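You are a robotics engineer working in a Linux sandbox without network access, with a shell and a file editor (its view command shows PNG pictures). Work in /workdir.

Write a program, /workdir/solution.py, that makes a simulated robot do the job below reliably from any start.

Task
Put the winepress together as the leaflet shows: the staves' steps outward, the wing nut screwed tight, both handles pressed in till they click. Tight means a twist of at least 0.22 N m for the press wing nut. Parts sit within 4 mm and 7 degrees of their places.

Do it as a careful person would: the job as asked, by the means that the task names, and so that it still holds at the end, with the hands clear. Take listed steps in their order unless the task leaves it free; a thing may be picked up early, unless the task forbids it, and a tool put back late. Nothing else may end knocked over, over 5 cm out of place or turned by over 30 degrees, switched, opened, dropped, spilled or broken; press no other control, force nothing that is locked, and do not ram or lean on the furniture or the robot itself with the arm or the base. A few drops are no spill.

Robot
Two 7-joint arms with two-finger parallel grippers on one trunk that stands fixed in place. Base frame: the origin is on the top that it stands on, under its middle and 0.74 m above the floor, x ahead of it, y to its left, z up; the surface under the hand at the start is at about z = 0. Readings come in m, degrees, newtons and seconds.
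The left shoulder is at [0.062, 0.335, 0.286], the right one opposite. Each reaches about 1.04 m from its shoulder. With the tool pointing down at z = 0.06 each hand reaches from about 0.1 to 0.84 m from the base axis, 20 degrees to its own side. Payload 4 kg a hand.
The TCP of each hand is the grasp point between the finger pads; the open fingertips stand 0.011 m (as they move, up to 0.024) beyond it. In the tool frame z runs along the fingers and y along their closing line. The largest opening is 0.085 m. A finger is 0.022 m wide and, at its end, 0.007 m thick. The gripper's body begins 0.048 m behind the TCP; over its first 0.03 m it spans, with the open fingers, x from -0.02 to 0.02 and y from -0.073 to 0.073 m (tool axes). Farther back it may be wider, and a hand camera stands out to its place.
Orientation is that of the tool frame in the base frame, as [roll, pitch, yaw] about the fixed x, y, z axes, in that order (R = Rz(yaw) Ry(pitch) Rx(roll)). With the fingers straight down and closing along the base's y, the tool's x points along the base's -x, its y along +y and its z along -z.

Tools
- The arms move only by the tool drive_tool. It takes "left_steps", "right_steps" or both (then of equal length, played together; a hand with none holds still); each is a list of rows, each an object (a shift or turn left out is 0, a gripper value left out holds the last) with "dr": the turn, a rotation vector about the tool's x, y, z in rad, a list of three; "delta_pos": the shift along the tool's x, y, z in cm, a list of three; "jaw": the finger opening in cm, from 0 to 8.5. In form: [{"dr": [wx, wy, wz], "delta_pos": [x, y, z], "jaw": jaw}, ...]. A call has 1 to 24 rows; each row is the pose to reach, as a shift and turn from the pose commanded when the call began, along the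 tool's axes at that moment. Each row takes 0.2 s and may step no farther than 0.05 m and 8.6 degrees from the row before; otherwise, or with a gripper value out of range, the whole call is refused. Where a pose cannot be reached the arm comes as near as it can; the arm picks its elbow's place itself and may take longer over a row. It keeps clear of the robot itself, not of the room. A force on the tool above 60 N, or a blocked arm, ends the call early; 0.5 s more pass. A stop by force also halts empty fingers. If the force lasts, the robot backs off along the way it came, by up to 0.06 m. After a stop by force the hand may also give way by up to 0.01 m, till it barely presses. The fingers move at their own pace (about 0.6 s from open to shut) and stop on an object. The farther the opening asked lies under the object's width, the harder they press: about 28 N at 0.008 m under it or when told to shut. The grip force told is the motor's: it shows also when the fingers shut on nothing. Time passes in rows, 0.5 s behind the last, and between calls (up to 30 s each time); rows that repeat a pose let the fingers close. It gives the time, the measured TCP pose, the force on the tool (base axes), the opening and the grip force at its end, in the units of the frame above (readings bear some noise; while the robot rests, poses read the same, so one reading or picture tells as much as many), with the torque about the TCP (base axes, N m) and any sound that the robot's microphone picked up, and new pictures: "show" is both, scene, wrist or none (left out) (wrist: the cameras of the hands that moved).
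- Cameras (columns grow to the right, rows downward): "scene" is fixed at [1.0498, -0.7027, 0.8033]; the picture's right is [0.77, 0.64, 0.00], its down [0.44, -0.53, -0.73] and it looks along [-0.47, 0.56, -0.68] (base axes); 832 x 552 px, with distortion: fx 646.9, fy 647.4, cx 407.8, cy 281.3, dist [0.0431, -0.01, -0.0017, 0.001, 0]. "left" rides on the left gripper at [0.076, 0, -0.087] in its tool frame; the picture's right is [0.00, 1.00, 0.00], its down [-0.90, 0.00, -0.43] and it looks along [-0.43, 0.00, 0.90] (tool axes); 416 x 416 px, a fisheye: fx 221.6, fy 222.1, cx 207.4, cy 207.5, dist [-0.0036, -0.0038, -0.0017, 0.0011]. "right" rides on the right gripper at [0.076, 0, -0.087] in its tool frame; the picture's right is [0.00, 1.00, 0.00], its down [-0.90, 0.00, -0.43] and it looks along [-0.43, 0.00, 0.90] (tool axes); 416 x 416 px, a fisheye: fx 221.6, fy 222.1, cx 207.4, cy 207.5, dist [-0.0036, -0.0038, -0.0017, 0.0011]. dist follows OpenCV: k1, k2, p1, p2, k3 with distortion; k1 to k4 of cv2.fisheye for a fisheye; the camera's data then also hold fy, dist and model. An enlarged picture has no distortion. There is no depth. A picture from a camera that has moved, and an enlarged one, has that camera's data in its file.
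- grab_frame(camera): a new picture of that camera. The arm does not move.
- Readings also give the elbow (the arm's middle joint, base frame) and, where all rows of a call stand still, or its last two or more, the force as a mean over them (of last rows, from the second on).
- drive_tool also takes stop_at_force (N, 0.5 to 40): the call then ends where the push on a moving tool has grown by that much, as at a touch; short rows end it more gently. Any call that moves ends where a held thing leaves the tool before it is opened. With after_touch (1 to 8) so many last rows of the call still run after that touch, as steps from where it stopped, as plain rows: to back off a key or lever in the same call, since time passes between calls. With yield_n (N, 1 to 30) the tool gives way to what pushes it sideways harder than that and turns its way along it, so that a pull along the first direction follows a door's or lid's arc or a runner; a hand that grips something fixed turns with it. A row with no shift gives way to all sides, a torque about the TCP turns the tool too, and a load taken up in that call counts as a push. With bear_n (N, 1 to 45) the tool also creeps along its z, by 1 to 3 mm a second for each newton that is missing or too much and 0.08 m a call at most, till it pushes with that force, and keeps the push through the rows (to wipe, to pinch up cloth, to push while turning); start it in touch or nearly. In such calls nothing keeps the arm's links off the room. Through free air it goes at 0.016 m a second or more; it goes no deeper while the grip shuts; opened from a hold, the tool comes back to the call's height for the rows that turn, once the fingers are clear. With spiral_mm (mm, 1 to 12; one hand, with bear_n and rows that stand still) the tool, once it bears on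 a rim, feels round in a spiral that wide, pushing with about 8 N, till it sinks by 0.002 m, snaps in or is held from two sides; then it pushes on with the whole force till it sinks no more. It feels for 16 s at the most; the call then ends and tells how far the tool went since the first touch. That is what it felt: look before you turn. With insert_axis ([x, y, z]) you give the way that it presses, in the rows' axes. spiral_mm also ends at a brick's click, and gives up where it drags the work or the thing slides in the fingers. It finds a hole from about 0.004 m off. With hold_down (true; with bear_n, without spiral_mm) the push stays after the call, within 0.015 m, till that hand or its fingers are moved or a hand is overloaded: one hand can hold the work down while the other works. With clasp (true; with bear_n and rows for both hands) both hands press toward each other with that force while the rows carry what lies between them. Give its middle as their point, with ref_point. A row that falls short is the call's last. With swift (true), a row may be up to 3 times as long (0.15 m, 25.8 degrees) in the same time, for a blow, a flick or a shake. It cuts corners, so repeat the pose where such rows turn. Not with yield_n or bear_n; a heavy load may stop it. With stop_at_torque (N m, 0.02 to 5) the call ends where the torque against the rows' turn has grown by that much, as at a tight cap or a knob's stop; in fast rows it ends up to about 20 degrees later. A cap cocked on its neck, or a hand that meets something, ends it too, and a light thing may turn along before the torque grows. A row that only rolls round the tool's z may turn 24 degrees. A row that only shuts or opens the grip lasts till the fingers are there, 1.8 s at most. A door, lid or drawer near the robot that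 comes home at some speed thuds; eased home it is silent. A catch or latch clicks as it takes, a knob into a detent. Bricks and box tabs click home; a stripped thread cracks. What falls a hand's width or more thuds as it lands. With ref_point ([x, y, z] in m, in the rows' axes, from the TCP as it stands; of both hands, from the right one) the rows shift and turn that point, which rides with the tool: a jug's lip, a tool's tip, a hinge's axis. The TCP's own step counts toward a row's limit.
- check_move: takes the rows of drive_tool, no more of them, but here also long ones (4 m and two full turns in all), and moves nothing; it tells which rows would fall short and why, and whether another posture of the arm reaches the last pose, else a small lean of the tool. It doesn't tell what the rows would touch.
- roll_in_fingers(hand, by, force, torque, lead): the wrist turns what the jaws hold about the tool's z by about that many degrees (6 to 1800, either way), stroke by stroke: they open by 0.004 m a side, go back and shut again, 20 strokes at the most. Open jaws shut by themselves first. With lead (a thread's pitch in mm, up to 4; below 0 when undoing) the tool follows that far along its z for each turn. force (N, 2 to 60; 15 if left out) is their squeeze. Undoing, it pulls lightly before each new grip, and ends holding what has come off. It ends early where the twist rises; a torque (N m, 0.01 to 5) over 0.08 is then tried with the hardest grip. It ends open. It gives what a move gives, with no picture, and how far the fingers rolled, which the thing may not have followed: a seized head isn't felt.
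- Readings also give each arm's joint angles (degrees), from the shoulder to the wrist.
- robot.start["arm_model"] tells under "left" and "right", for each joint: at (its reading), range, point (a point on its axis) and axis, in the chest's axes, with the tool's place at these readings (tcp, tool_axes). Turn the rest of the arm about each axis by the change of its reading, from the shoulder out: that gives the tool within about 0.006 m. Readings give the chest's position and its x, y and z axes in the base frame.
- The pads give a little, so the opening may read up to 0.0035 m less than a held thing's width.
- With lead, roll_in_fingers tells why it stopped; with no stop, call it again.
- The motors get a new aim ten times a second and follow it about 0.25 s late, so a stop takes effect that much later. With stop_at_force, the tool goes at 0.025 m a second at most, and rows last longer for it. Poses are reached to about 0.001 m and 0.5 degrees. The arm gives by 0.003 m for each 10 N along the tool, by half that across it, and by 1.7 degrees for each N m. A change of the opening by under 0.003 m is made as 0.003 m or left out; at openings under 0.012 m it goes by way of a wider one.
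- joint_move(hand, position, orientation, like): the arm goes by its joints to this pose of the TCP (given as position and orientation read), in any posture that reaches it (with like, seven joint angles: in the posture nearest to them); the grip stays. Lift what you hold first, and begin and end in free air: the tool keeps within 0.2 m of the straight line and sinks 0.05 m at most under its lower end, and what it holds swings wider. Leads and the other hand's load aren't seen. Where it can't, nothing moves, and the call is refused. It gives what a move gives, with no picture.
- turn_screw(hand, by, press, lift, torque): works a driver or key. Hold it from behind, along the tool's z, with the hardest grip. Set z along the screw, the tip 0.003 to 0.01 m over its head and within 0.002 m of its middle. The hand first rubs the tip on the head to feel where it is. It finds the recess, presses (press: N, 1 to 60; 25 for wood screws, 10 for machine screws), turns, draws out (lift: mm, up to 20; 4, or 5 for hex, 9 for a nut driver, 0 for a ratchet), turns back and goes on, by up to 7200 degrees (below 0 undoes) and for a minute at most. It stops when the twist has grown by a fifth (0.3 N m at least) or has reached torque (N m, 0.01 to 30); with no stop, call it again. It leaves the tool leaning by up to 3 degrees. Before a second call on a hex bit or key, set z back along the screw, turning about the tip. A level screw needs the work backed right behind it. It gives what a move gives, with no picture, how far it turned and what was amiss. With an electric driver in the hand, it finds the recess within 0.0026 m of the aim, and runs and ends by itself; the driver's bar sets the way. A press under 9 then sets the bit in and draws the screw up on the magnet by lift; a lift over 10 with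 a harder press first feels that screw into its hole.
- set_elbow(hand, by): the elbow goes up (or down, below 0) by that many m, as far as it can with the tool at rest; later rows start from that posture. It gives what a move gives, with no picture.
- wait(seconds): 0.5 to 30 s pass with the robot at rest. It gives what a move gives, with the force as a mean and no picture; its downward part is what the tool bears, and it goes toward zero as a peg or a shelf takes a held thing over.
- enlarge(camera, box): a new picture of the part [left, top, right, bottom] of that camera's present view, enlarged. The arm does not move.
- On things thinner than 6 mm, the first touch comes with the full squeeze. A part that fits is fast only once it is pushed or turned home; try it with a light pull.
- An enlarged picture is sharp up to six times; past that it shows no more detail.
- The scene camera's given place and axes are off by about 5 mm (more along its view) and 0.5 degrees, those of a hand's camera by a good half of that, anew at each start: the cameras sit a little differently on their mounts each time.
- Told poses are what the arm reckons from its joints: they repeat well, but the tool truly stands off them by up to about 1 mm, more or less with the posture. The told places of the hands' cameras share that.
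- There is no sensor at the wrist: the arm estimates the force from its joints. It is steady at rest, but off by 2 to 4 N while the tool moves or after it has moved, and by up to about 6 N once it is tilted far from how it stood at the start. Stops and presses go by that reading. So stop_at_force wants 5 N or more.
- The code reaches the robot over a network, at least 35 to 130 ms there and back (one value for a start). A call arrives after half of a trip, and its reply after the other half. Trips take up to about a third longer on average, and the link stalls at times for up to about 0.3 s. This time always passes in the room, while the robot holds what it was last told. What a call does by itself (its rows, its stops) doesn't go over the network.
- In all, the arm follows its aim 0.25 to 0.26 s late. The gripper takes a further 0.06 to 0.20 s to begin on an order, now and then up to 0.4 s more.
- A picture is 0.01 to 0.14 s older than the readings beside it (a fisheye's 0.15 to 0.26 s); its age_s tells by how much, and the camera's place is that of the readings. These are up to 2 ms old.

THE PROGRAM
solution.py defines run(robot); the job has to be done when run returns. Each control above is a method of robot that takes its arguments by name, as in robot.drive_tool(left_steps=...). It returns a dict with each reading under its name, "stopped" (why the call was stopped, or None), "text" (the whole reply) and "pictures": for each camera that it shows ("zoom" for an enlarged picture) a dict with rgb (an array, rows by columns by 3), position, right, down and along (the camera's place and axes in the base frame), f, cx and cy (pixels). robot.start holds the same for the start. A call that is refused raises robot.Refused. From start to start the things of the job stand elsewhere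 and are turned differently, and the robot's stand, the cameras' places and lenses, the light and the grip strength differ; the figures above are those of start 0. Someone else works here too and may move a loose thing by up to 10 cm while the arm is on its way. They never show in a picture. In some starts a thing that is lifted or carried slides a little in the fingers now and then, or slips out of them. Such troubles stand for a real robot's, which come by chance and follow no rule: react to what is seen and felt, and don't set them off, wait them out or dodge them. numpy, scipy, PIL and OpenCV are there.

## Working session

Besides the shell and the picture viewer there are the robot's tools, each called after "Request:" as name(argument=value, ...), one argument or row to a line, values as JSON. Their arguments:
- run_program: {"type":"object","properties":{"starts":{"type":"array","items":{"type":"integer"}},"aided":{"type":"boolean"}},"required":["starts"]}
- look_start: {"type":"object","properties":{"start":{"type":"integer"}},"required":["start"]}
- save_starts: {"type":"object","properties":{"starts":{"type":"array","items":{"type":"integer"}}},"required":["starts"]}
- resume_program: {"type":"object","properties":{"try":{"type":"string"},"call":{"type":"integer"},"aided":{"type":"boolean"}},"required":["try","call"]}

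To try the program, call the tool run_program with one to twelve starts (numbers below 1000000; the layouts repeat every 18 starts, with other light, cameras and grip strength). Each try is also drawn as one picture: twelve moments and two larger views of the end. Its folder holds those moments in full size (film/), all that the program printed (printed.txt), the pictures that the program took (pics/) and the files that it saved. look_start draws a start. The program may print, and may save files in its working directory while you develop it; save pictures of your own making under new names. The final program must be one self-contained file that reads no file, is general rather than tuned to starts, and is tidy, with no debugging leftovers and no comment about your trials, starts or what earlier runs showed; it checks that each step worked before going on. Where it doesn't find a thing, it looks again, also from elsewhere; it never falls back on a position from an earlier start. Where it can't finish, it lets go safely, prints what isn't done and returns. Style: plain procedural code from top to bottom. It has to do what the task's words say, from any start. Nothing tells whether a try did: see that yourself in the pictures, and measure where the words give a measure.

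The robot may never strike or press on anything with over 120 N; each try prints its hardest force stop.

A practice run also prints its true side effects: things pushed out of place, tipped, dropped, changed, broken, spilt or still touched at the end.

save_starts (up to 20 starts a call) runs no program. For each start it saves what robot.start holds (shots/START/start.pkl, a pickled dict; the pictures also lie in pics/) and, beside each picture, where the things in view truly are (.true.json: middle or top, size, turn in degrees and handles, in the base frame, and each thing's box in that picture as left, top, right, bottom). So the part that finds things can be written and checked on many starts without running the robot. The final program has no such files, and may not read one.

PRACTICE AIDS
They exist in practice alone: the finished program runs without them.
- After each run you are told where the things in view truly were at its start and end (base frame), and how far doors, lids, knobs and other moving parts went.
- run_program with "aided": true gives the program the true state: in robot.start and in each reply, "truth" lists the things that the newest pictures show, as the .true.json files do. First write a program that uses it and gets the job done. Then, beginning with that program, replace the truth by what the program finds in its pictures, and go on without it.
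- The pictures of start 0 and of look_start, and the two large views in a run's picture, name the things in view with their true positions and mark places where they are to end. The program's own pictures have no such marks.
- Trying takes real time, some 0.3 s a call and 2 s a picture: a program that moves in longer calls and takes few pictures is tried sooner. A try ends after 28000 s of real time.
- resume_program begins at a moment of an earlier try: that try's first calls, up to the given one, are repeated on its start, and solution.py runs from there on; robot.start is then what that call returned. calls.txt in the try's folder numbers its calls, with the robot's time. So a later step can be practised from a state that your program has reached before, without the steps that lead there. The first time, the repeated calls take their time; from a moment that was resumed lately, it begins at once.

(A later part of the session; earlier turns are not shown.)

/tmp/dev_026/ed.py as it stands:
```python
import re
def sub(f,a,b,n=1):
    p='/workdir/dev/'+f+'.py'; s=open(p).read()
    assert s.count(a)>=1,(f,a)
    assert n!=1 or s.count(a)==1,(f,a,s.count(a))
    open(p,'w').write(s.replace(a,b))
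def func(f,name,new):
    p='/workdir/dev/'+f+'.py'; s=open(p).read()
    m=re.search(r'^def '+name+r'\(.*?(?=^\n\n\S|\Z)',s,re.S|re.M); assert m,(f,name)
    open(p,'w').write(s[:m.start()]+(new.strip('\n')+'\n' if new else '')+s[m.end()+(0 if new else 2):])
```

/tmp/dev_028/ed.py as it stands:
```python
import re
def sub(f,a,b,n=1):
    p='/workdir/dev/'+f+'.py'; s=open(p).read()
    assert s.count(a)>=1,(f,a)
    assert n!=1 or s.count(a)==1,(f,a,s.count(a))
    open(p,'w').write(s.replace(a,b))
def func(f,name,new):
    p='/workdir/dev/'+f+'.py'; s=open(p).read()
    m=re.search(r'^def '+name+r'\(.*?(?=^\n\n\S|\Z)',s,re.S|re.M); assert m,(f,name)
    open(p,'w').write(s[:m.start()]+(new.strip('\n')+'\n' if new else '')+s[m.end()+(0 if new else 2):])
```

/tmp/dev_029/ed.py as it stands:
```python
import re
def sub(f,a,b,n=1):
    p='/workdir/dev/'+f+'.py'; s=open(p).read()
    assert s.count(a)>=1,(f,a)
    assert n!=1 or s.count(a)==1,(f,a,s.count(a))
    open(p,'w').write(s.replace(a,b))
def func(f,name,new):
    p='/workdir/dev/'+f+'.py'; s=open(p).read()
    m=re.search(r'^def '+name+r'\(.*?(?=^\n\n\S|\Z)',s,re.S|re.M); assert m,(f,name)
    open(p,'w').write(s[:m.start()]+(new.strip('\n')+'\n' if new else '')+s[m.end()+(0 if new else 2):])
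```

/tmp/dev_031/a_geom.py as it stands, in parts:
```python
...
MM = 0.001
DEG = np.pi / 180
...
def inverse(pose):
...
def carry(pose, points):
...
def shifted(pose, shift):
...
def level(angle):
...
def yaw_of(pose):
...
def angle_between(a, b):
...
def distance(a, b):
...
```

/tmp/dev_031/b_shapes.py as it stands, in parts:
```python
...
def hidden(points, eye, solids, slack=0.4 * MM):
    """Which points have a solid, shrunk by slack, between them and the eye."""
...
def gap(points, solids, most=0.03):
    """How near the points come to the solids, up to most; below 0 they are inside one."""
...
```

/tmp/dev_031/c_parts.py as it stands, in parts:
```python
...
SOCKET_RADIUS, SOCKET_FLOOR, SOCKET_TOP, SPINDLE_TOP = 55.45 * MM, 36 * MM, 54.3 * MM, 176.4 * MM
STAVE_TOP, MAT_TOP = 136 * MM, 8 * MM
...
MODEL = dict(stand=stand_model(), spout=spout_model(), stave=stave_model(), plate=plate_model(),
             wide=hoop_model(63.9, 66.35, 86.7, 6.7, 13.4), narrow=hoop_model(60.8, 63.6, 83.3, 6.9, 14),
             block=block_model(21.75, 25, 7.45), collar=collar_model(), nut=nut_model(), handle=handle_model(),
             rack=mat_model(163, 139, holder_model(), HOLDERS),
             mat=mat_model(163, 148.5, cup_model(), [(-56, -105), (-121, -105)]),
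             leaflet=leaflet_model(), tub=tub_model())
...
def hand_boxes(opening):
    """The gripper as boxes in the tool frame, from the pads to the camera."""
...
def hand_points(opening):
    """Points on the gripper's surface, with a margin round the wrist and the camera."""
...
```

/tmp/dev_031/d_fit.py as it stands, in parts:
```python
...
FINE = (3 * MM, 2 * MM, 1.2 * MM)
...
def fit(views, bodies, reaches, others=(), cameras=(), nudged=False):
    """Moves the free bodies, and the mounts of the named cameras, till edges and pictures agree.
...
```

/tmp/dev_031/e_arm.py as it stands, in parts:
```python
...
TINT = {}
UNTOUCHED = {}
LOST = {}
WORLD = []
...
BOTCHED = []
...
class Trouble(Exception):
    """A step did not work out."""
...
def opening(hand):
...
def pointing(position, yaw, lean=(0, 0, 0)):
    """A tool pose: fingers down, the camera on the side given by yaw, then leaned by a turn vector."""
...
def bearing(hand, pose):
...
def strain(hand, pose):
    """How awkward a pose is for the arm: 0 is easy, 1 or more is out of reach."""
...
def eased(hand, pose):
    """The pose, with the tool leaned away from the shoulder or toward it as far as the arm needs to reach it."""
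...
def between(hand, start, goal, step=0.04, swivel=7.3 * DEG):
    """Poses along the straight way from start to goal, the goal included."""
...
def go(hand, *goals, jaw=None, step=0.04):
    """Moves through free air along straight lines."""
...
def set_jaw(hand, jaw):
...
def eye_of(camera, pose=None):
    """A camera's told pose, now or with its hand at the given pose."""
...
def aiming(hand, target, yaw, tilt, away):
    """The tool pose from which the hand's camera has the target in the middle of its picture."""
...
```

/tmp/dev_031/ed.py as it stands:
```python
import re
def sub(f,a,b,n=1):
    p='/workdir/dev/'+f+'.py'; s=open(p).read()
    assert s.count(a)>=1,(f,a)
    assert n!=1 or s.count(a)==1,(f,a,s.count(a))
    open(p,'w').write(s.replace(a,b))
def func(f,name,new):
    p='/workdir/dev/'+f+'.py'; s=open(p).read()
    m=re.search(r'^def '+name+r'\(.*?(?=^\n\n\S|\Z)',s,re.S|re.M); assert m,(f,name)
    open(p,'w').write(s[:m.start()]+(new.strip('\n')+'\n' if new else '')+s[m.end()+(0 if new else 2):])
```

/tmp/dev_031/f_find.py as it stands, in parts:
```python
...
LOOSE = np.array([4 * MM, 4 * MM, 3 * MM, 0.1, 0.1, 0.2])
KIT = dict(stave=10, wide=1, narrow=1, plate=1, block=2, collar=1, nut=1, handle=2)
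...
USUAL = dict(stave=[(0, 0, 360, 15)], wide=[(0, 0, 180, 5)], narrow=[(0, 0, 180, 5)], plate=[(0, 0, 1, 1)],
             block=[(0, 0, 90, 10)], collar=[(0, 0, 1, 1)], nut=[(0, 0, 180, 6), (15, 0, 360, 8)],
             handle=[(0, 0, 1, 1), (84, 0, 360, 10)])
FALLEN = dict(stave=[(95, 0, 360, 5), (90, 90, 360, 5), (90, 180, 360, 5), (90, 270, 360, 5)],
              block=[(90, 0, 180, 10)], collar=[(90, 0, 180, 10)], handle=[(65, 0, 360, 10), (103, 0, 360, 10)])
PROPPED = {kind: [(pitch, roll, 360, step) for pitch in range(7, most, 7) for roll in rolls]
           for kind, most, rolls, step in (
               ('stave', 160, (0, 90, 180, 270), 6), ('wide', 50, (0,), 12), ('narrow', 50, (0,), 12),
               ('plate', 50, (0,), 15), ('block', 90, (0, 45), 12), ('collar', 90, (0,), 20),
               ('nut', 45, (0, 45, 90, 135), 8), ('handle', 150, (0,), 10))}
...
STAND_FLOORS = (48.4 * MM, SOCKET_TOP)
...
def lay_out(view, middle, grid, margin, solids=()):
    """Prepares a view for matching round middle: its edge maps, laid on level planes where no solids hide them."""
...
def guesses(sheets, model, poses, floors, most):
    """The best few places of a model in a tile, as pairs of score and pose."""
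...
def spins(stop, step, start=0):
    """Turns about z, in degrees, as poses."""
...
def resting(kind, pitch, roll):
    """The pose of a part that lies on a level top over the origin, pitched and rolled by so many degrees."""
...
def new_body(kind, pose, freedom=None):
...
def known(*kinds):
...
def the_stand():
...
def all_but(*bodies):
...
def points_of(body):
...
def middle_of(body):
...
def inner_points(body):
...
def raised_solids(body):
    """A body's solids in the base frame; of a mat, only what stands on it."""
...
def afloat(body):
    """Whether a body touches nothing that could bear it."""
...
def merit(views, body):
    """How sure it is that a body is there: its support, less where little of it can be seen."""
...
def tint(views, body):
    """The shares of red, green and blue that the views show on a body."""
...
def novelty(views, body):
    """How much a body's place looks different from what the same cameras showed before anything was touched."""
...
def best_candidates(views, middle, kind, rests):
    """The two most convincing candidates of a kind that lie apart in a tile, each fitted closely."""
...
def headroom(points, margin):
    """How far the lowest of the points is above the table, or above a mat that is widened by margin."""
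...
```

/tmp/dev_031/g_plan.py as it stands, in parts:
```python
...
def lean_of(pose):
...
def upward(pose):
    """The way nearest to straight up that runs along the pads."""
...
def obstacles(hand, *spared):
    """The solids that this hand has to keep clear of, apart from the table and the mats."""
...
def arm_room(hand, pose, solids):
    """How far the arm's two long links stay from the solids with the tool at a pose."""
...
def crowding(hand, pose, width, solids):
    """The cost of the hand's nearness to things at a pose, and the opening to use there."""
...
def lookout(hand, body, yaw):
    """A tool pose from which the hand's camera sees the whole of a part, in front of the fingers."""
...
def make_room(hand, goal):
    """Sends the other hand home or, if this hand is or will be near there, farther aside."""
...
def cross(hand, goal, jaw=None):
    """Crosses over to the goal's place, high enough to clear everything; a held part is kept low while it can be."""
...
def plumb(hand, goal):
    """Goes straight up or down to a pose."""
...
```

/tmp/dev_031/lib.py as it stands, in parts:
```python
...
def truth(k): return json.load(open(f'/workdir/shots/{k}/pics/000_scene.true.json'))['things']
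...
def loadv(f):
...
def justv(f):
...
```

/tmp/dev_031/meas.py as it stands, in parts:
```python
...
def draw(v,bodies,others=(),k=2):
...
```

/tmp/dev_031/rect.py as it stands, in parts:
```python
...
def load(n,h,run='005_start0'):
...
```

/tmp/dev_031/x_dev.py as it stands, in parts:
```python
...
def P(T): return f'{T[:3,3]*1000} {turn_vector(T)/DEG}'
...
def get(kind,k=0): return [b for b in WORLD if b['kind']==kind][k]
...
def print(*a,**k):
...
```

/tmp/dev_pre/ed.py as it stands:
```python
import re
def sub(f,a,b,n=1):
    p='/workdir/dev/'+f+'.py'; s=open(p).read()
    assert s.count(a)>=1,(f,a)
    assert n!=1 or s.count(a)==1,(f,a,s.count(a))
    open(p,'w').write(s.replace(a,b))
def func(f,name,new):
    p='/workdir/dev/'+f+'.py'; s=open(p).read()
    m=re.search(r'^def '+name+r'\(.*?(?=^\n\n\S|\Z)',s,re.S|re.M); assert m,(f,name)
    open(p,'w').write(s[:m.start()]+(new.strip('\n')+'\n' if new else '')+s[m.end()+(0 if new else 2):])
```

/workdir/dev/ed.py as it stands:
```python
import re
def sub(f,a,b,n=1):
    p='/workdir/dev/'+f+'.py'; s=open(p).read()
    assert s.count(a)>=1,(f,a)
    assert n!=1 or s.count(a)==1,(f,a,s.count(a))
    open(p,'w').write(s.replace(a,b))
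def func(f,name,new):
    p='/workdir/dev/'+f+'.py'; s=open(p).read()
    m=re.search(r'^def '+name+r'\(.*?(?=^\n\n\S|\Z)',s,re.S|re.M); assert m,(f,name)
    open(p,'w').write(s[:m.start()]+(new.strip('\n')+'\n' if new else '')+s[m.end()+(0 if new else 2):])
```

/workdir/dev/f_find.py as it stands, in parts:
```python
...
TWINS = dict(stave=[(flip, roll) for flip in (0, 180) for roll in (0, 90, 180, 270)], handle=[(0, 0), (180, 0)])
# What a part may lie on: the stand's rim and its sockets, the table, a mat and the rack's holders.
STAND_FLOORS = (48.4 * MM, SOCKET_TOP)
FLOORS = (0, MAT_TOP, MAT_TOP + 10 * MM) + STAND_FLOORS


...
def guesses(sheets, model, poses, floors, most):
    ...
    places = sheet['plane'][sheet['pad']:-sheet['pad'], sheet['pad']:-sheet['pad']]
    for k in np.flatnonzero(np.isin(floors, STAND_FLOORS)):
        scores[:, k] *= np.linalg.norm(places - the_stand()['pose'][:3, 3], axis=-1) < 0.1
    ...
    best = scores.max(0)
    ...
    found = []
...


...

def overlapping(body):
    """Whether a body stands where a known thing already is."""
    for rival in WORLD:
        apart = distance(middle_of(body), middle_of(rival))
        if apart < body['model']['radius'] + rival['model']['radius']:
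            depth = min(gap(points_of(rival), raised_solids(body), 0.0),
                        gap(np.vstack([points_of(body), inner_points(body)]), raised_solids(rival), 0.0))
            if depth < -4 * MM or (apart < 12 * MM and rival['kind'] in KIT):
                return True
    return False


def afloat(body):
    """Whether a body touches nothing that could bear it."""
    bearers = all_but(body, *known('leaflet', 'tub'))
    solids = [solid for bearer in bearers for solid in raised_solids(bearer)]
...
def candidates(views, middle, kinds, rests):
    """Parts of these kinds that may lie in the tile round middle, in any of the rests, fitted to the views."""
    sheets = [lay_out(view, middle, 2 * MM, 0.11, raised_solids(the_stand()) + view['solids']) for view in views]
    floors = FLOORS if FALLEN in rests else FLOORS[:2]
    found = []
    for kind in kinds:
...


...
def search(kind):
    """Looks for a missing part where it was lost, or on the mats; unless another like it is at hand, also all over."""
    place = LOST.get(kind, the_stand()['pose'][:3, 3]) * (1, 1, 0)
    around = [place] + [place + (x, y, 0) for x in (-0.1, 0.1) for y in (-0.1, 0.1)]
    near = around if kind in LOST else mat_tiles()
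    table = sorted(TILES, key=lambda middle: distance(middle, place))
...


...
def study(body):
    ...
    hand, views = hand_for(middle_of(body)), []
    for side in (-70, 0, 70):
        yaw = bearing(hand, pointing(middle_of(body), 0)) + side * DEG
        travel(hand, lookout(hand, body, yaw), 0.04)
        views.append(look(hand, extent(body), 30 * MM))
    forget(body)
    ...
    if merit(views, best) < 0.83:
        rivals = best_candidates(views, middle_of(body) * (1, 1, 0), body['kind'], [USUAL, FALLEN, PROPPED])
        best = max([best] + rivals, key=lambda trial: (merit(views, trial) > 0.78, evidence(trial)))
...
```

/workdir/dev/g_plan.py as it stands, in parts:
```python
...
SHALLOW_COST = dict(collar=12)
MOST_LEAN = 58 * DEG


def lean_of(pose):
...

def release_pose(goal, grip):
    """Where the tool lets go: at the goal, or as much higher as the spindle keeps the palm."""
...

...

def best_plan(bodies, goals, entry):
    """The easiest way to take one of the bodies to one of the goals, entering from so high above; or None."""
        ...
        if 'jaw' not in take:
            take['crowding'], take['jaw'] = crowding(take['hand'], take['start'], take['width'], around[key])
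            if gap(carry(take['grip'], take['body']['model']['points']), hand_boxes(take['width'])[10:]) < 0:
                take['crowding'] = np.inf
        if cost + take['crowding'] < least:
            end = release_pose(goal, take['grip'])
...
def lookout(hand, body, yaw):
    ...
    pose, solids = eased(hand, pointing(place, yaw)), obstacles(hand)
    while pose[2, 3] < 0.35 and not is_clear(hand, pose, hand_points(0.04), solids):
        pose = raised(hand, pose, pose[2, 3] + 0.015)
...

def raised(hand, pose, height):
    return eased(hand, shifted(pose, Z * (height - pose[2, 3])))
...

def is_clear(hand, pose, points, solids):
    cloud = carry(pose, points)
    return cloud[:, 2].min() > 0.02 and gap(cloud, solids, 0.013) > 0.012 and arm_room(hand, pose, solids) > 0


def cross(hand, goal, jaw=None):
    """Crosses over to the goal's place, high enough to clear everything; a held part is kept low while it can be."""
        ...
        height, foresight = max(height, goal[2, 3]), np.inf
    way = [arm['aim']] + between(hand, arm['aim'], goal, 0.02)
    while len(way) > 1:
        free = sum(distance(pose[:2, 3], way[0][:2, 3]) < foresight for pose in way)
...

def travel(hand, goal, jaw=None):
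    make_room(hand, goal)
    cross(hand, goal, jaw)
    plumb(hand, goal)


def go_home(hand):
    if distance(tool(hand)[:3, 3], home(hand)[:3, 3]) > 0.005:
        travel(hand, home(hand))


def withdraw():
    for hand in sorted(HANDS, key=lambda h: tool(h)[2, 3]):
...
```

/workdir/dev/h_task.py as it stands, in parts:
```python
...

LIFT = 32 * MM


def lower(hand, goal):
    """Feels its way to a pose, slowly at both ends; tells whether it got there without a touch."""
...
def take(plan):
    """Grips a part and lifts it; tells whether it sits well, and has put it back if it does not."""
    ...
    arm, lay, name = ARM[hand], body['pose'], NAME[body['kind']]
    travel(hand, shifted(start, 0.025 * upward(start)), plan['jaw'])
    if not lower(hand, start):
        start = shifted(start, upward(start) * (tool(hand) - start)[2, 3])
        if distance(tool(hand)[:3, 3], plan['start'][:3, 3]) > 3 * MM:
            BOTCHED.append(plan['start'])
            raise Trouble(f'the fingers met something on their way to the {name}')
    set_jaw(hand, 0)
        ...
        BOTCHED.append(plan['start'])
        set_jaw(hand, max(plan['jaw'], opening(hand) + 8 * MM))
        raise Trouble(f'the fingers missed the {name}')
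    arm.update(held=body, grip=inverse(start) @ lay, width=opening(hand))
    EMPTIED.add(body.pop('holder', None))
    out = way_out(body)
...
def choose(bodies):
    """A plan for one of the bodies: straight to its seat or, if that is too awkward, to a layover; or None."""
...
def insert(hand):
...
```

View /workdir/pics/m.png

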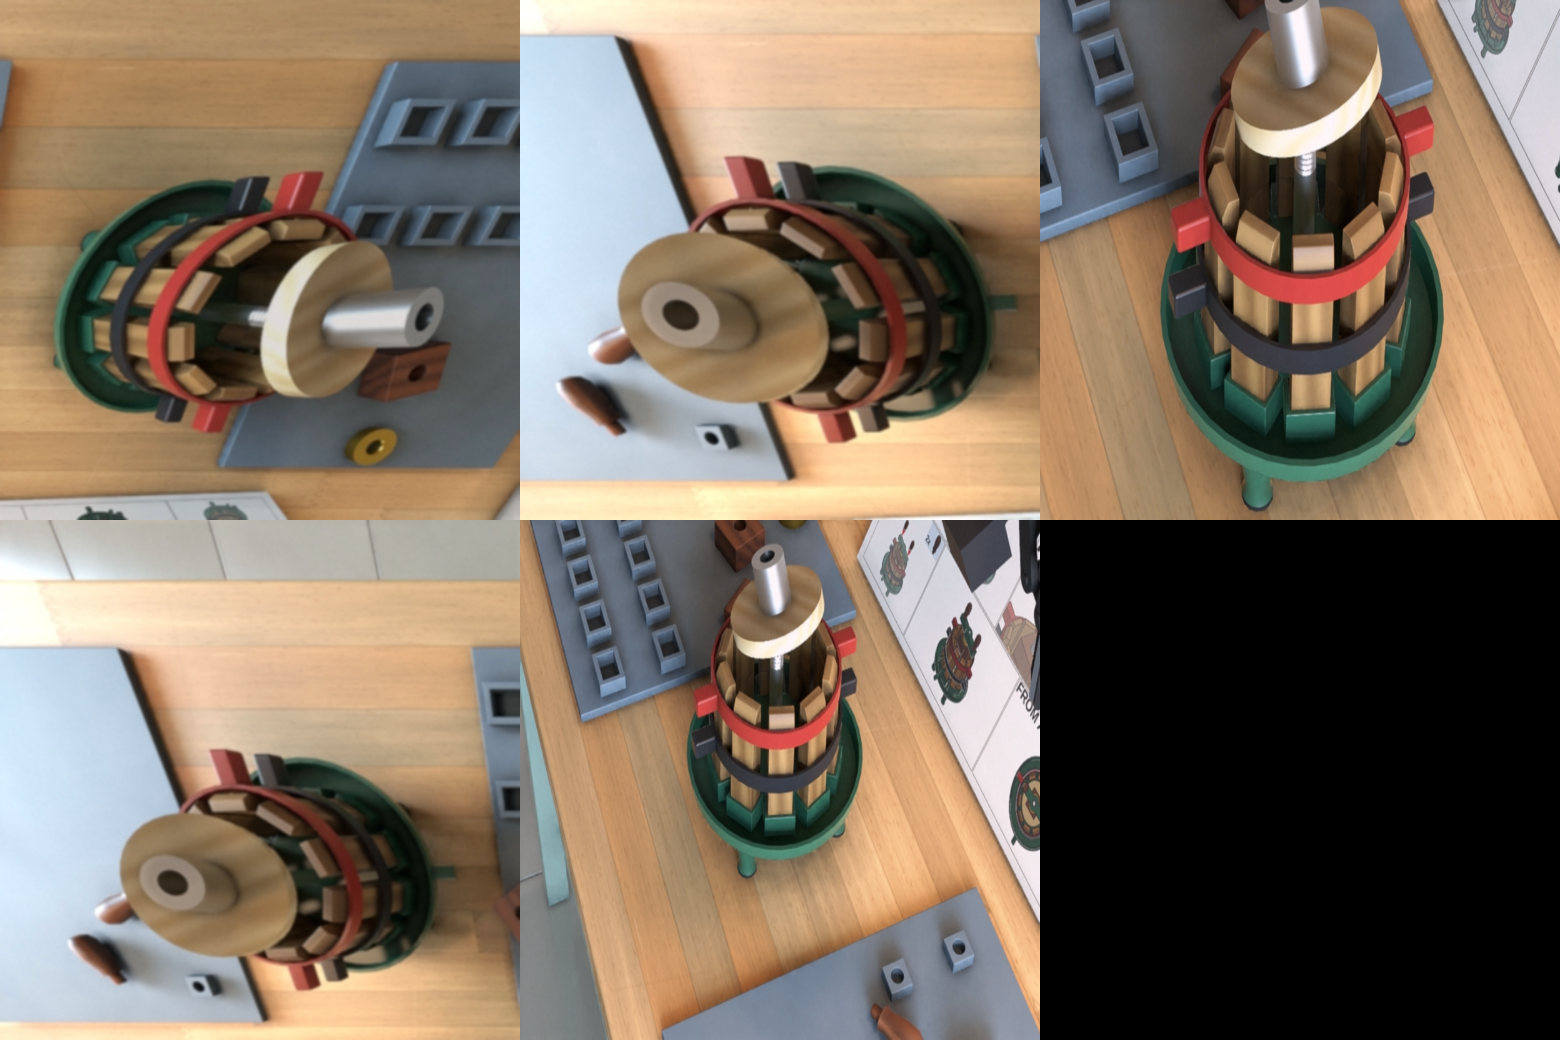

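```bash
cd /workdir; cat > /tmp/e2.py <<'EOF'
exec(open('/workdir/dev/ed.py').read())
# ---- B: leaflet
sub('g_plan','''def release_pose(goal, grip):''','''def sheltered(points):
    """Whether any of the points lies under the leaflet's sloping sheet."""
    for leaflet in known('leaflet'):
        x, y, z = carry(inverse(leaflet['pose']), points).T
        if np.any((np.abs(y) < 0.222) & (x > -0.17) & (z < -1.65 * x)):
            return True
    return False


def way_round(hand, pose, points, solids):
    """The nearest pose out from under the leaflet that a level move reaches freely; or None."""
    if not sheltered(carry(pose, points)):
        return pose
    for length in np.arange(0.015, 0.2, 0.015):
        for angle in np.arange(0, 360, 30) * DEG:
            way = [shifted(pose, step * level(angle)) for step in np.arange(length, -MM, -0.015)]
            if not sheltered(carry(way[0], points)) and all(
                    strain(hand, p) < 1 and gap(carry(p, points), solids, arm_room(hand, p, solids)) > 0 for p in way):
                return way[0]
    return None


def release_pose(goal, grip):''')
sub('g_plan','''            take['crowding'], take['jaw'] = crowding(take['hand'], take['start'], take['width'], around[key])
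            if gap(carry(take['grip'], take['body']['model']['points']), hand_boxes(take['width'])[10:]) < 0:
                take['crowding'] = np.inf
''','''            take['crowding'], take['jaw'] = crowding(take['hand'], take['start'], take['width'], around[key])
            if take['crowding'] < np.inf and not is_feasible(take, around[key]):
                take['crowding'] = np.inf
''')
sub('g_plan','''def best_plan(bodies, goals, entry):''','''def is_feasible(take, solids):
    """Whether a grip leaves the part clear of the palm, and the hand a way up."""
    lifted = shifted(take['start'], LIFT * Z)
    return (gap(carry(take['grip'], take['body']['model']['points']), hand_boxes(take['width'])[10:]) >= 0
            and way_round(take['hand'], lifted, hand_points(take['jaw']), solids) is not None)


def best_plan(bodies, goals, entry):''')
sub('g_plan','MOST_LEAN = 58 * DEG\n','MOST_LEAN = 58 * DEG\nLIFT = 32 * MM\n')
sub('h_task','''LIFT = 32 * MM


def lower''','''def lower''')
sub('g_plan','''def raised(hand, pose, height):''','''def vantages(hand, body):
    """Three tool poses, well apart, from which the hand's camera sees a part past whatever stands round it."""
    middle, solids = middle_of(body), obstacles(hand, body)
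    ahead = bearing(hand, pointing(middle, 0))
    close = [lookout(hand, body, ahead + side * DEG) for side in (-70, 0, 70)]
    slanted = [eased(hand, aiming(hand, middle, ahead + side * DEG, tilt * DEG, 0.28))
               for tilt in (0, 20, -20, -45, -65) for side in range(-120, 121, 30)]
    slanted = [pose for pose in slanted if strain(hand, pose) < 0.9 and is_clear(hand, pose, hand_points(0.04), solids)]
    chosen, sights = [], []
    for pose in close + slanted:
        eye = eye_of(hand, pose)[:3, 3]
        fresh = all(angle_between(eye - middle, sight_line) > 15 * DEG for sight_line in sights)
        if fresh and hidden(points_of(body), eye, solids).mean() < 0.5:
            chosen.append(pose)
            sights.append(eye - middle)
    return (chosen + close)[:3]


def raised(hand, pose, height):''')
func('g_plan','is_clear','''
def is_clear(hand, pose, points, solids):
    cloud = carry(pose, points)
    return (cloud[:, 2].min() > 0.02 and gap(cloud, solids, 0.013) > 0.012 and arm_room(hand, pose, solids) > 0
            and not sheltered(cloud))
''')
sub('g_plan','''    way = [arm['aim']] + between(hand, arm['aim'], goal, 0.02)
''','''    gate = way_round(hand, arm['aim'], points, solids)
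    if gate is not None:
        go(hand, gate, step=0.01)
    way = [arm['aim']] + between(hand, arm['aim'], goal, 0.02)
''')
func('g_plan','travel','''
def travel(hand, goal, jaw=None):
    """Comes down on a pose from above or, if that lies under the leaflet, from the side."""
    gate = way_round(hand, goal, hand_points(jaw or opening(hand)), obstacles(hand))
    if gate is None:
        raise Trouble('the leaflet is in the way')
    make_room(hand, gate)
    cross(hand, gate, jaw)
    plumb(hand, gate)
    if gate is not goal:
        go(hand, goal, step=0.01)
''')
sub('f_find','''    for side in (-70, 0, 70):
        yaw = bearing(hand, pointing(middle_of(body), 0)) + side * DEG
        travel(hand, lookout(hand, body, yaw), 0.04)
''','''    for pose in vantages(hand, body):
        travel(hand, pose, 0.04)
''')
# BOTCHED up front
sub('h_task','''    travel(hand, shifted(start, 0.025 * upward(start)), plan['jaw'])
''','''    BOTCHED.append(start)
    travel(hand, shifted(start, 0.025 * upward(start)), plan['jaw'])
''')
sub('h_task','''            BOTCHED.append(plan['start'])
            raise Trouble(f'the fingers met''','''            raise Trouble(f'the fingers met''')
sub('h_task','''        BOTCHED.append(plan['start'])
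        set_jaw(hand, max''','''        set_jaw(hand, max''')
sub('h_task','''    arm.update(held=body, grip=inverse(start) @ lay, width=opening(hand))
''','''    BOTCHED.pop()
    arm.update(held=body, grip=inverse(start) @ lay, width=opening(hand))
''')
# ---- C: on the press
sub('f_find','''STAND_FLOORS = (48.4 * MM, SOCKET_TOP)
FLOORS = (0, MAT_TOP, MAT_TOP + 10 * MM) + STAND_FLOORS
''','''FLOORS = (0, MAT_TOP, MAT_TOP + 10 * MM, 48.4 * MM, SOCKET_TOP)
PRESS_FLOORS = tuple(np.arange(56, 180, 8) * MM)
''')
sub('f_find','''# What a part may lie on: the stand's rim and its sockets, the table, a mat and the rack's holders.
''','''# What a part may lie on: the table, a mat, the rack's holders, the stand's rim and its sockets; or the press.
''')
sub('f_find','np.flatnonzero(np.isin(floors, STAND_FLOORS))','np.flatnonzero(np.greater(floors, 0.04))')
func('f_find','overlapping','''
def overlapping(body):
    """Whether a body stands where a known thing already is; the spindle may run through it."""
    for rival in WORLD:
        apart = distance(middle_of(body), middle_of(rival))
        if apart < body['model']['radius'] + rival['model']['radius']:
            points, solids = points_of(rival), raised_solids(rival)
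            if rival['kind'] == 'stand':
                points, solids = points[np.hypot(*rival['model']['points'][:, :2].T) > 9 * MM], solids[1:]
            depth = min(gap(points, raised_solids(body), 0.0),
                        gap(np.vstack([points_of(body), inner_points(body)]), solids, 0.0))
            if depth < -4 * MM or (apart < 12 * MM and rival['kind'] in KIT):
                return True
    return False
''')
sub('f_find','''    """Parts of these kinds that may lie in the tile round middle, in any of the rests, fitted to the views."""
    sheets = [lay_out(view, middle, 2 * MM, 0.11, raised_solids(the_stand()) + view['solids']) for view in views]
    floors = FLOORS if FALLEN in rests else FLOORS[:2]
''','''    """Parts of these kinds that may lie round middle, in any of the rests, fitted to the views."""
    floors = PRESS_FLOORS if middle[2] > 0.08 else FLOORS if FALLEN in rests else FLOORS[:2]
    solids = raised_solids(the_stand())
    sheets = [lay_out(view, middle * (1, 1, 0), 2 * MM, 0.11, solids + view['solids']) for view in views]
''')
sub('f_find',"best_candidates(views, middle_of(body) * (1, 1, 0), body['kind']","best_candidates(views, middle_of(body), body['kind']")
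sub('f_find','''    place = LOST.get(kind, the_stand()['pose'][:3, 3]) * (1, 1, 0)
    around = [place] + [place + (x, y, 0) for x in (-0.1, 0.1) for y in (-0.1, 0.1)]
''','''    press = the_stand()['pose'][:3, 3]
    place = LOST.get(kind, press) * (1, 1, 0)
    around = [place] + [place + (x, y, 0) for x in (-0.1, 0.1) for y in (-0.1, 0.1)]
    if distance(place, press) < 0.15:
        around.insert(1, press + 0.11 * Z)
''')
EOF
python3 /tmp/e2.py; cat > /tmp/t51.py <<'EOF'
exec(open('/workdir/dev/lib.py').read())
R='/workdir/runs/031_start51/'
a=justv(R+'v0419_12_tile_views_right.pkl'); b=loadv(R+'v0420_12_tile_views_scene.pkl')
UNTOUCHED.update(pickle.load(open(R+'state12.pkl','rb'))[5][3])
st=the_stand()['pose'][:3,3]
for rests in ([USUAL,FALLEN],[USUAL,FALLEN,PROPPED]):
    t=time.time(); c=best_candidates([a,b],st+.11*Z,'plate',rests)
    for x in c: print(P(x['pose']),middle_of(x)*1000,merit([a,b],x),x['score'],time.time()-t)
x=c[0]; WORLD.append(x)
print([np.round(p[:3,3]*1000) for p in vantages('right',x)])
t=time.time(); p=choose([x]); print(p and (p['hand'],p['cost'],P(p['start']),lean_of(p['start'])/DEG,'layovers' in p),time.time()-t)
EOF
python3 /tmp/t51.py
```

```text
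Traceback (most recent call last):
  File "/tmp/t51.py", line 9, in <module>
    x=c[0]; WORLD.append(x)
      ~^^^
IndexError: list index out of range
```

```bash
cd /workdir; cat > /tmp/t51.py <<'EOF'
exec(open('/workdir/dev/lib.py').read())
R='/workdir/runs/031_start51/'
a=justv(R+'v0419_12_tile_views_right.pkl'); b=loadv(R+'v0420_12_tile_views_scene.pkl')
UNTOUCHED.update(pickle.load(open(R+'state12.pkl','rb'))[5][3])
st=the_stand()['pose'][:3,3]; views=[a,b]; kind='plate'
sheets=[lay_out(view, st, 2 * MM, 0.11, raised_solids(the_stand()) + view['solids']) for view in views]
for pitch,roll,period,step in USUAL[kind]+PROPPED[kind][:4]:
    poses = [spin @ resting(kind, pitch, roll) for spin in spins(period, step)]
    for sc,p in guesses(sheets,MODEL[kind],poses,PRESS_FLOORS,2):
        x=new_body(kind,p,LOOSE); print(pitch,round(sc,3),P(p),overlapping(x),afloat(x),distance(tint(views,x),TINT[kind]),novelty(views,x))
        fit(views,[x],FINE,WORLD); print('    ',P(x['pose']),x['support'],overlapping(x),afloat(x),distance(tint(views,x),TINT[kind]))
print(TINT)
EOF
python3 /tmp/t51.py
```

```text
0 0.078 [491.26 -61.04 128.  ] [0. 0. 0.] True False 0.005100708893473499 0.8214762
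     [492.11 -59.15 128.04] [ 3.76 -1.13  0.32] 0.36526054599144536 True False 0.005231292253997269
0 0.072 [491.26  40.96 112.  ] [0. 0. 0.] True False 0.031124251835865913 0.96153843
     [492.39  42.55 110.93] [ 2.62 -3.57 -0.37] 0.4088401356405627 True False 0.031547616186668286
7 0.123 [508.55 -30.4  165.36] [  4.58   5.97 -74.9 ] False False 0.0027932635003713614 0.62420547
     [502.62 -23.95 166.67] [  7.36  18.78 -72.23] 0.9414661880462781 False True 0.02736420211503772
7 0.099 [491.26  45.7  109.36] [  5.5    5.5  -89.88] True False 0.025066134622758574 0.9463801
     [492.07  44.14 108.49] [  6.15   2.24 -90.86] 0.37585296270882745 True False 0.025072354537342603
14 0.192 [503.42 -25.2  170.63] [  5.5   13.27 -44.77] False True 0.03287333490433919 0.648362
     [502.61 -23.94 166.68] [ 10.86  16.09 -47.1 ] 0.9404974294074211 False True 0.0294707666148899
14 0.152 [497.42 -41.2  154.63] [  5.5   13.27 -44.77] False False 0.01776963296398129 0.66146183
     [496.6  -38.1  153.13] [ 11.51  14.63 -36.31] 0.5122824777658308 False False 0.020459955073820715
21 0.263 [503.23 -22.06 167.75] [ 10.99  19.04 -59.3 ] False True 0.032900157166831395 0.6448765
     [502.6  -23.94 166.68] [  9.33  17.38 -58.48] 0.9368038446347332 False True 0.034945422067317884
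21 0.18 [509.23  -6.06 183.75] [ 10.99  19.04 -59.3 ] False True 0.03762860486515823 0.6358789
     [510.4   -5.18 183.82] [ 11.93  16.93 -52.65] 0.5207098231714961 False True 0.03765651568210824
28 0.163 [502.53 -20.84 164.64] [ 18.3   23.85 -73.41] False False 0.0017884142354178437 0.63038856
     [502.13 -22.8  163.84] [ 15.2   22.3  -72.14] 0.5823891930990744 False False 0.0037147753536528965
28 0.12 [494.53 -48.84 148.64] [ 18.3   23.85 -73.41] True False 0.020303021196912283 0.7015778
     [494.41 -47.62 149.27] [ 16.88  23.11 -73.73] 0.39922945297268114 True False 0.022872482937728606
{'stave': array([0.44, 0.33, 0.23]), 'wide': array([0.31, 0.33, 0.36]), 'narrow': array([0.57, 0.22, 0.21]), 'plate': array([0.39, 0.34, 0.27])}
```

```bash
cd /workdir; cat > /tmp/e3.py <<'EOF'
exec(open('/workdir/dev/ed.py').read())
func('f_find','afloat','''
def afloat(body):
    """Whether a body touches nothing that could bear it."""
    solids = [solid for bearer in all_but(body, *known('leaflet', 'tub')) for solid in raised_solids(bearer)]
    points = np.vstack([points_of(body), inner_points(body)])
    return headroom(points, 0.0) > 12 * MM and gap(points, solids) > 8 * MM
''')
EOF
python3 /tmp/e3.py; cat > /tmp/t51.py <<'EOF'
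exec(open('/workdir/dev/lib.py').read())
R='/workdir/runs/031_start51/'
a=justv(R+'v0419_12_tile_views_right.pkl'); b=loadv(R+'v0420_12_tile_views_scene.pkl')
UNTOUCHED.update(pickle.load(open(R+'state12.pkl','rb'))[5][3])
st=the_stand()['pose'][:3,3]
for rests in ([USUAL,FALLEN],[USUAL,FALLEN,PROPPED]):
    t=time.time(); c=best_candidates([a,b],st+.11*Z,'plate',rests)
    for x in c: print(P(x['pose']),middle_of(x)*1000,merit([a,b],x),x['score'],time.time()-t)
x=c[0]; WORLD.append(x)
print([np.round(p[:3,3]*1000) for p in vantages('right',x)])
t=time.time(); p=choose([x]); print(p and (p['hand'],p['cost'],P(p['start']),lean_of(p['start'])/DEG,'layovers' in p),time.time()-t)
EOF
python3 /tmp/t51.py; awk '/^== 17 handle/,0' runs/031_start23/log.txt | cut -c1-200 | head -40; ls runs/031_start23 | grep -E "_1[78]_study" | head -12
```

```text
[502.61 -23.95 166.67] [  9.35  17.33 -58.31] [506.48 -30.1  187.97] 0.9346380522842681 0.2632833096114072 7.988182067871094
[510.36  -5.05 183.91] [ 10.56  18.27 -62.77] [514.01 -11.85 205.05] 0.5333381218979267 0.18013040861397078 7.990940570831299
[array([467.,  -1., 274.]), array([516., -68., 274.]), array([511., -74., 355.])]
('right', np.float64(0.6928100851271806), '[512.99 -40.42 223.72] [-163.35   -1.62   14.23]', 18.843286381038077, False) 0.7103137969970703
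== 17 handle [1122s #767 3193r]
  sight [1136s #773 3217r] True [ 0.34  0.02 -0.28] [-0.85  0.24 -0.71] z 15.8 tilt 84 0.93
  take [1136s #773 3220r] left [427.19 148.55  35.57] cost 3.4 crowd 0.4 lean 39,45 w 20 jaw 32 
  watch [1146s #780 3237r] [-1.12 -0.1  -1.49] [ 0.69 -2.8   1.59] st [0. 0.] 0.0 handle=0.88/64
  legs 98@64 99@156 66@205
  watch [1156s #788 3265r] [ 0.89 -0.95 -0.32] [ 0.42 -0.07  0.9 ] st [-0.08  0.18] -0.1 handle=0.85/111 stand=0.74/2760
  watch [1158s #792 3273r] [-1.16  0.44  0.3 ] [-0.26  0.35 -0.54] st [0.13 0.07] -0.0 handle=0.86/137 stand=0.83/2464
  push [1161s #794 3283r] True [ 0.47  0.01 -0.97] F [ 2.2 -0.5  3.1] o 0.022 q [  4  45 -23  78 -39  49  93]
  seat [1164s #798 3291r] True [ 0.28  0.1  -0.84] [0.29 0.04 0.27] st [0.26 0.88] handle=0.89/77 stand=0.93/832
      [1176s #807 3347r] press_handle l [589.1 -69.4 240.1] F [-2.3 -0.1 13.1] Tz 0.1 o 0.0 heard: snap
  pressed [1179s #809 3360r] {'snap', 'heard'}
== 18 handle [1179s #809 3360r]
  sight [1207s #812 3442r] True [2.89 0.9  7.13] [ 1.41 -1.98  0.74] z 16.1 tilt 84 0.98
  take [1207s #812 3443r] left [422.26 214.4   34.41] cost 2.4 crowd 0.0 lean 46,38 w 22 jaw 34 
  watch [1216s #819 3463r] [-1.06 -0.38  0.44] [ 0.08 -2.16  0.1 ] st [0. 0.] 0.0 handle=0.96/51
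      [1218s #820 3466r] go l [448.2 185.7  66.2] F [ 1.4 -2.3 -1.9] Tz -0.29 o 0.0 stopped in row 4 (left hand): the held thing left the tool; 
Trying again: the handle slipped out of the fingers.
world [1226s #837 3523r]  {'handle': 1}
world [1226s #847 3628r]  {'handle': 1}
world [1226s #889 3812r] handle(215,156,12;-121,84|0.95) {}
  sight [1351s #892 3827r] False [0. 0. 0.] [0. 0. 0.] z 9.2 tilt 84 0.05
  study [1363s #903 3848r] [214.79 155.09  13.55] up [-0.98 -0.06  0.19] low 2.2 0.86
  take [1363s #903 3851r] left [196.91 139.1   30.26] cost 2.8 crowd 0.3 lean 49,30 w 22 jaw 34 
      [1375s #907 3866r] go l [198.5 142.1 258.2] F [0.8 0.1 3.2] Tz 0.08 o 0.0341 stops so far: 1, the hardest at 61 N stopped in row 4 (left hand): the force on the tool passed its limit at 61 N (th
Trying again: the left arm was stopped: stopped in row 4 (left hand): the force on the tool passed its limit at 61 N (the readings are from after the stop); the commanded pose is now the measured one.
      [1376s #908 3868r] go l [198.  139.8 409.6] F [-1.1  0.7  1.4] Tz -0.31 o 0.0341 stops so far: 1, the hardest at 61 N
      [1382s #909 3876r] go l [439.2 306.4 409.6] F [-0.2 -0.9  0.2] Tz 0.05 o 0.0341 stops so far: 1, the hardest at 61 N
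      [1383s #910 3878r] go l [460.  320.7 409.7] F [ 0.  -1.8  0.7] Tz -0.13 o 0.0341 stops so far: 1, the hardest at 61 N
      [1384s #911 3879r] go l [459.7 320.6 409.9] F [ 0.1 -1.8  0.5] Tz -0.14 o 0.0341 stops so far: 1, the hardest at 61 N
      [1390s #915 3891r] go l [233.8 172.2 409.1] F [ 0.  -0.4  0. ] Tz -0.12 o 0.0341 stops so far: 1, the hardest at 61 N
      [1392s #916 3894r] go l [234.  172.4 206.5] F [ 0.7 -0.5 -0.4] Tz 0.05 o 0.0341 stops so far: 1, the hardest at 61 N
  sight [1392s #917 3895r] False [0. 0. 0.] [0. 0. 0.] z 8.7 tilt 79 0.00
      [1394s #918 3897r] go l [227.  177.1 206.2] F [ 0.8 -0.9  0.6] Tz -0.15 o 0.04 stops so far: 1, the hardest at 61 N
      [1395s #919 3899r] go l [227.1 177.  206.2] F [ 0.9 -0.9  0.6] Tz -0.15 o 0.04 stops so far: 1, the hardest at 61 N
      [1396s #921 3901r] go l [227.8 177.3 281.6] F [ 1.1 -1.9  0. ] Tz -0.09 o 0.04 stops so far: 1, the hardest at 61 N
      [1399s #922 3905r] go l [208.5 162.8 281.5] F [ 0.9  0.  -0.5] Tz 0.02 o 0.04 stops so far: 1, the hardest at 61 N
      [1400s #923 3906r] go l [208.5 162.7 281.5] F [ 1.6 -0.4  0. ] Tz -0.09 o 0.04 stops so far: 1, the hardest at 61 N
      [1401s #925 3908r] go l [208.7 162.5 297.2] F [0.1 0.6 0. ] Tz -0.02 o 0.04 stops so far: 1, the hardest at 61 N
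      [1404s #926 3912r] go l [189.5 145.6 296.5] F [ 1.  -1.3 -1.3] Tz -0.09 o 0.04 stops so far: 1, the hardest at 61 N
      [1405s #927 3913r] go l [189.9 145.8 282.4] F [ 0.7  0.4 -0.4] Tz 0.01 o 0.04 stops so far: 1, the hardest at 61 N
d200_18_study.jpg
d201_18_study.jpg
d202_18_study.jpg
d204_18_study.jpg
d205_18_study.jpg
d206_18_study.jpg
d208_18_study.jpg
d209_18_study.jpg
d210_18_study.jpg
d212_18_study.jpg
d213_18_study.jpg
d214_18_study.jpg
```

```bash
cd /workdir; ls runs/031_start23 | grep -E "^v.*_18_study" | head -3; cat > /tmp/t23.py <<'EOF'
exec(open('/workdir/dev/lib.py').read())
import glob
R='/workdir/runs/031_start23/'
f=sorted(glob.glob(R+'v*_18_study*'))[2]
v=loadv(f); x=known('handle')[0]; L=known('leaflet')[0]
print(P(L['pose']), carry(inverse(L['pose']),middle_of(x))*1000, P(x['pose']))
h='left'
t=time.time()
for p in vantages(h,x): print(P(p),lean_of(p)/DEG,eye_of(h,p)[:3,3]*1000,hidden(points_of(x),eye_of(h,p)[:3,3],obstacles(h,x)).mean())
print(time.time()-t)
t=time.time(); p=choose([x]); print(p and (p['hand'],p['cost'],P(p['start']),lean_of(p['start'])/DEG,'layovers' in p),time.time()-t)
g=shifted(p['start'],0.025*upward(p['start'])); w=way_round(h,g,hand_points(p['jaw']),obstacles(h)); print(P(g),w is not None and P(w))
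ims=[draw(justv(f),[x,L],WORLD,1.2) for f in sorted(glob.glob(R+'v*_18_study*'))[:3]]
cv2.imwrite('/workdir/pics/m.png',np.hstack(ims))
EOF
python3 /tmp/t23.py
```

```text
v0895_18_study_left.pkl
v0899_18_study_left.pkl
v0903_18_study_left.pkl
[319.02 -73.94   0.  ] [0.   0.   0.09] [-103.64  230.31   11.64] [234.56 172.81   9.17] [  98.16   34.29 -106.84]
[208.39 163.99 278.31] [-162.66   75.06    2.84] 1.9999999999999472 [260.46 102.64 361.75] 0.43452380952380953
[257.14 164.56 178.23] [179.25  16.41   0.  ] 0.0 [333.39 178.43 264.43] 0.0
[228.86 196.85 178.23] [147.03 103.84   0.  ] 0.0 [254.97 269.82 264.43] 0.0
0.03971529006958008
('left', np.float64(3.231507872988071), '[196.92 140.82  30.29] [-46.42 126.3   20.17]', 46.97490290416187, False) 1.1211886405944824
[196.92 140.82  55.29] [-46.42 126.3   20.17] [118.98 185.82  55.29] [-46.42 126.3   20.17]
```

```bash
cd /workdir; cat > /tmp/e4.py <<'EOF'
exec(open('/workdir/dev/ed.py').read())
func('g_plan','is_feasible','''
def hindrance(take, solids):
    """The cost of a grip's way round the leaflet; it is infinite without one, or if the part would meet the palm."""
    lifted = shifted(take['start'], LIFT * Z)
    gate = way_round(take['hand'], lifted, hand_points(take['jaw']), solids)
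    if gate is None or gap(carry(take['grip'], take['body']['model']['points']), hand_boxes(take['width'])[10:]) < 0:
        return np.inf
    return 20 * distance(gate[:3, 3], lifted[:3, 3])
''')
sub('g_plan','''            if take['crowding'] < np.inf and not is_feasible(take, around[key]):
                take['crowding'] = np.inf
''','''            if take['crowding'] < np.inf:
                take['crowding'] += hindrance(take, around[key])
''')
sub('g_plan','solids).mean() < 0.5:','solids).mean() < 0.35:')
EOF
python3 /tmp/e4.py; python3 /tmp/t23.py
```

```text
[319.02 -73.94   0.  ] [0.   0.   0.09] [-103.64  230.31   11.64] [234.56 172.81   9.17] [  98.16   34.29 -106.84]
[189.9  146.83 278.31] [-176.24  -31.81    0.63] 0.9999999999999002 [263.42 172.49 364.17] 0.0
[257.14 164.56 178.23] [179.25  16.41   0.  ] 0.0 [333.39 178.43 264.43] 0.0
[228.86 196.85 178.23] [147.03 103.84   0.  ] 0.0 [254.97 269.82 264.43] 0.0
0.04322218894958496
('left', np.float64(5.031507872988071), '[196.92 140.82  30.29] [-46.42 126.3   20.17]', 46.97490290416187, False) 105.76372361183167
[196.92 140.82  55.29] [-46.42 126.3   20.17] [118.98 185.82  55.29] [-46.42 126.3   20.17]
```

View /workdir/pics/m.png

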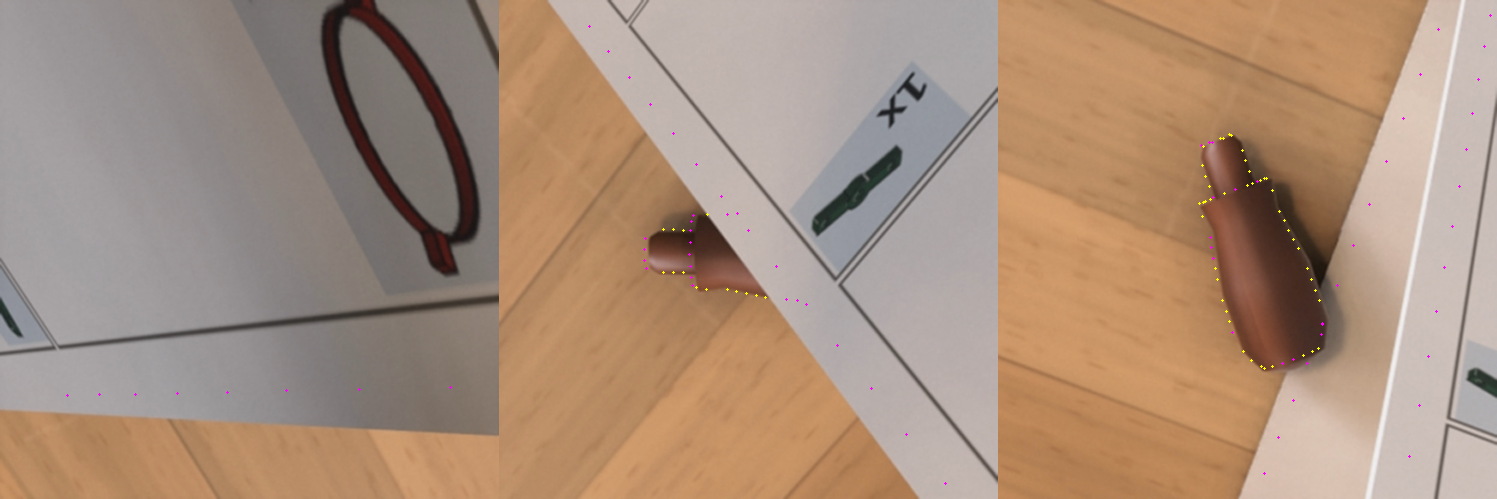

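```bash
cd /workdir; cat > /tmp/t.py <<'EOF'
exec(open('/workdir/dev/lib.py').read())
import glob
for d in sorted(glob.glob('/workdir/runs/03[01]_start*')):
    s=int(d.split('start')[1]); W=pickle.load(open(d+'/state0.pkl','rb'))[2]
    L=[b for b in W if b['kind']=='leaflet']
    try: T=[t for t in truth(s%18) if 'leaflet' in t['name']]
    except Exception as e: T=[]
    print(s,[ (np.round(b['pose'][:2,3]*1000),round(yaw_of(b['pose'])/DEG,1),round(b['support'],2)) for b in L],[{k:v for k,v in t.items() if k not in('box','name')} for t in T])
EOF
python3 /tmp/t.py
```

```text
18 [(array([374., -30.]), 1.3, 0.75)] []
20 [(array([265., -12.]), -0.2, 0.77)] []
22 [(array([364.,  43.]), 3.8, 0.68)] []
29 [(array([311.,  15.]), 4.9, 0.71)] []
30 [(array([360.,   6.]), -2.0, 0.74)] []
32 [(array([365.,  96.]), -1.1, 0.7)] []
33 [(array([312., -17.]), 2.3, 0.75)] []
34 [(array([310.,  48.]), -3.7, 0.69)] []
19 [(array([362., -17.]), 3.2, 0.75)] []
21 [(array([310.,  17.]), -4.3, 0.74)] []
23 [(array([319., -74.]), 0.1, 0.74)] []
24 [(array([370.,   6.]), -0.4, 0.7)] []
25 [(array([264., -34.]), 1.8, 0.83)] []
26 [(array([312., -24.]), 3.5, 0.74)] []
27 [(array([369., -70.]), 0.1, 0.75)] []
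28 [(array([312., -78.]), -3.8, 0.81)] []
31 [(array([370., -91.]), -2.4, 0.67)] []
35 [(array([320.,  33.]), 0.3, 0.71)] []
50 [(array([366.,  97.]), -1.1, 0.65)] []
51 [(array([312., -17.]), 2.4, 0.76)] []
```

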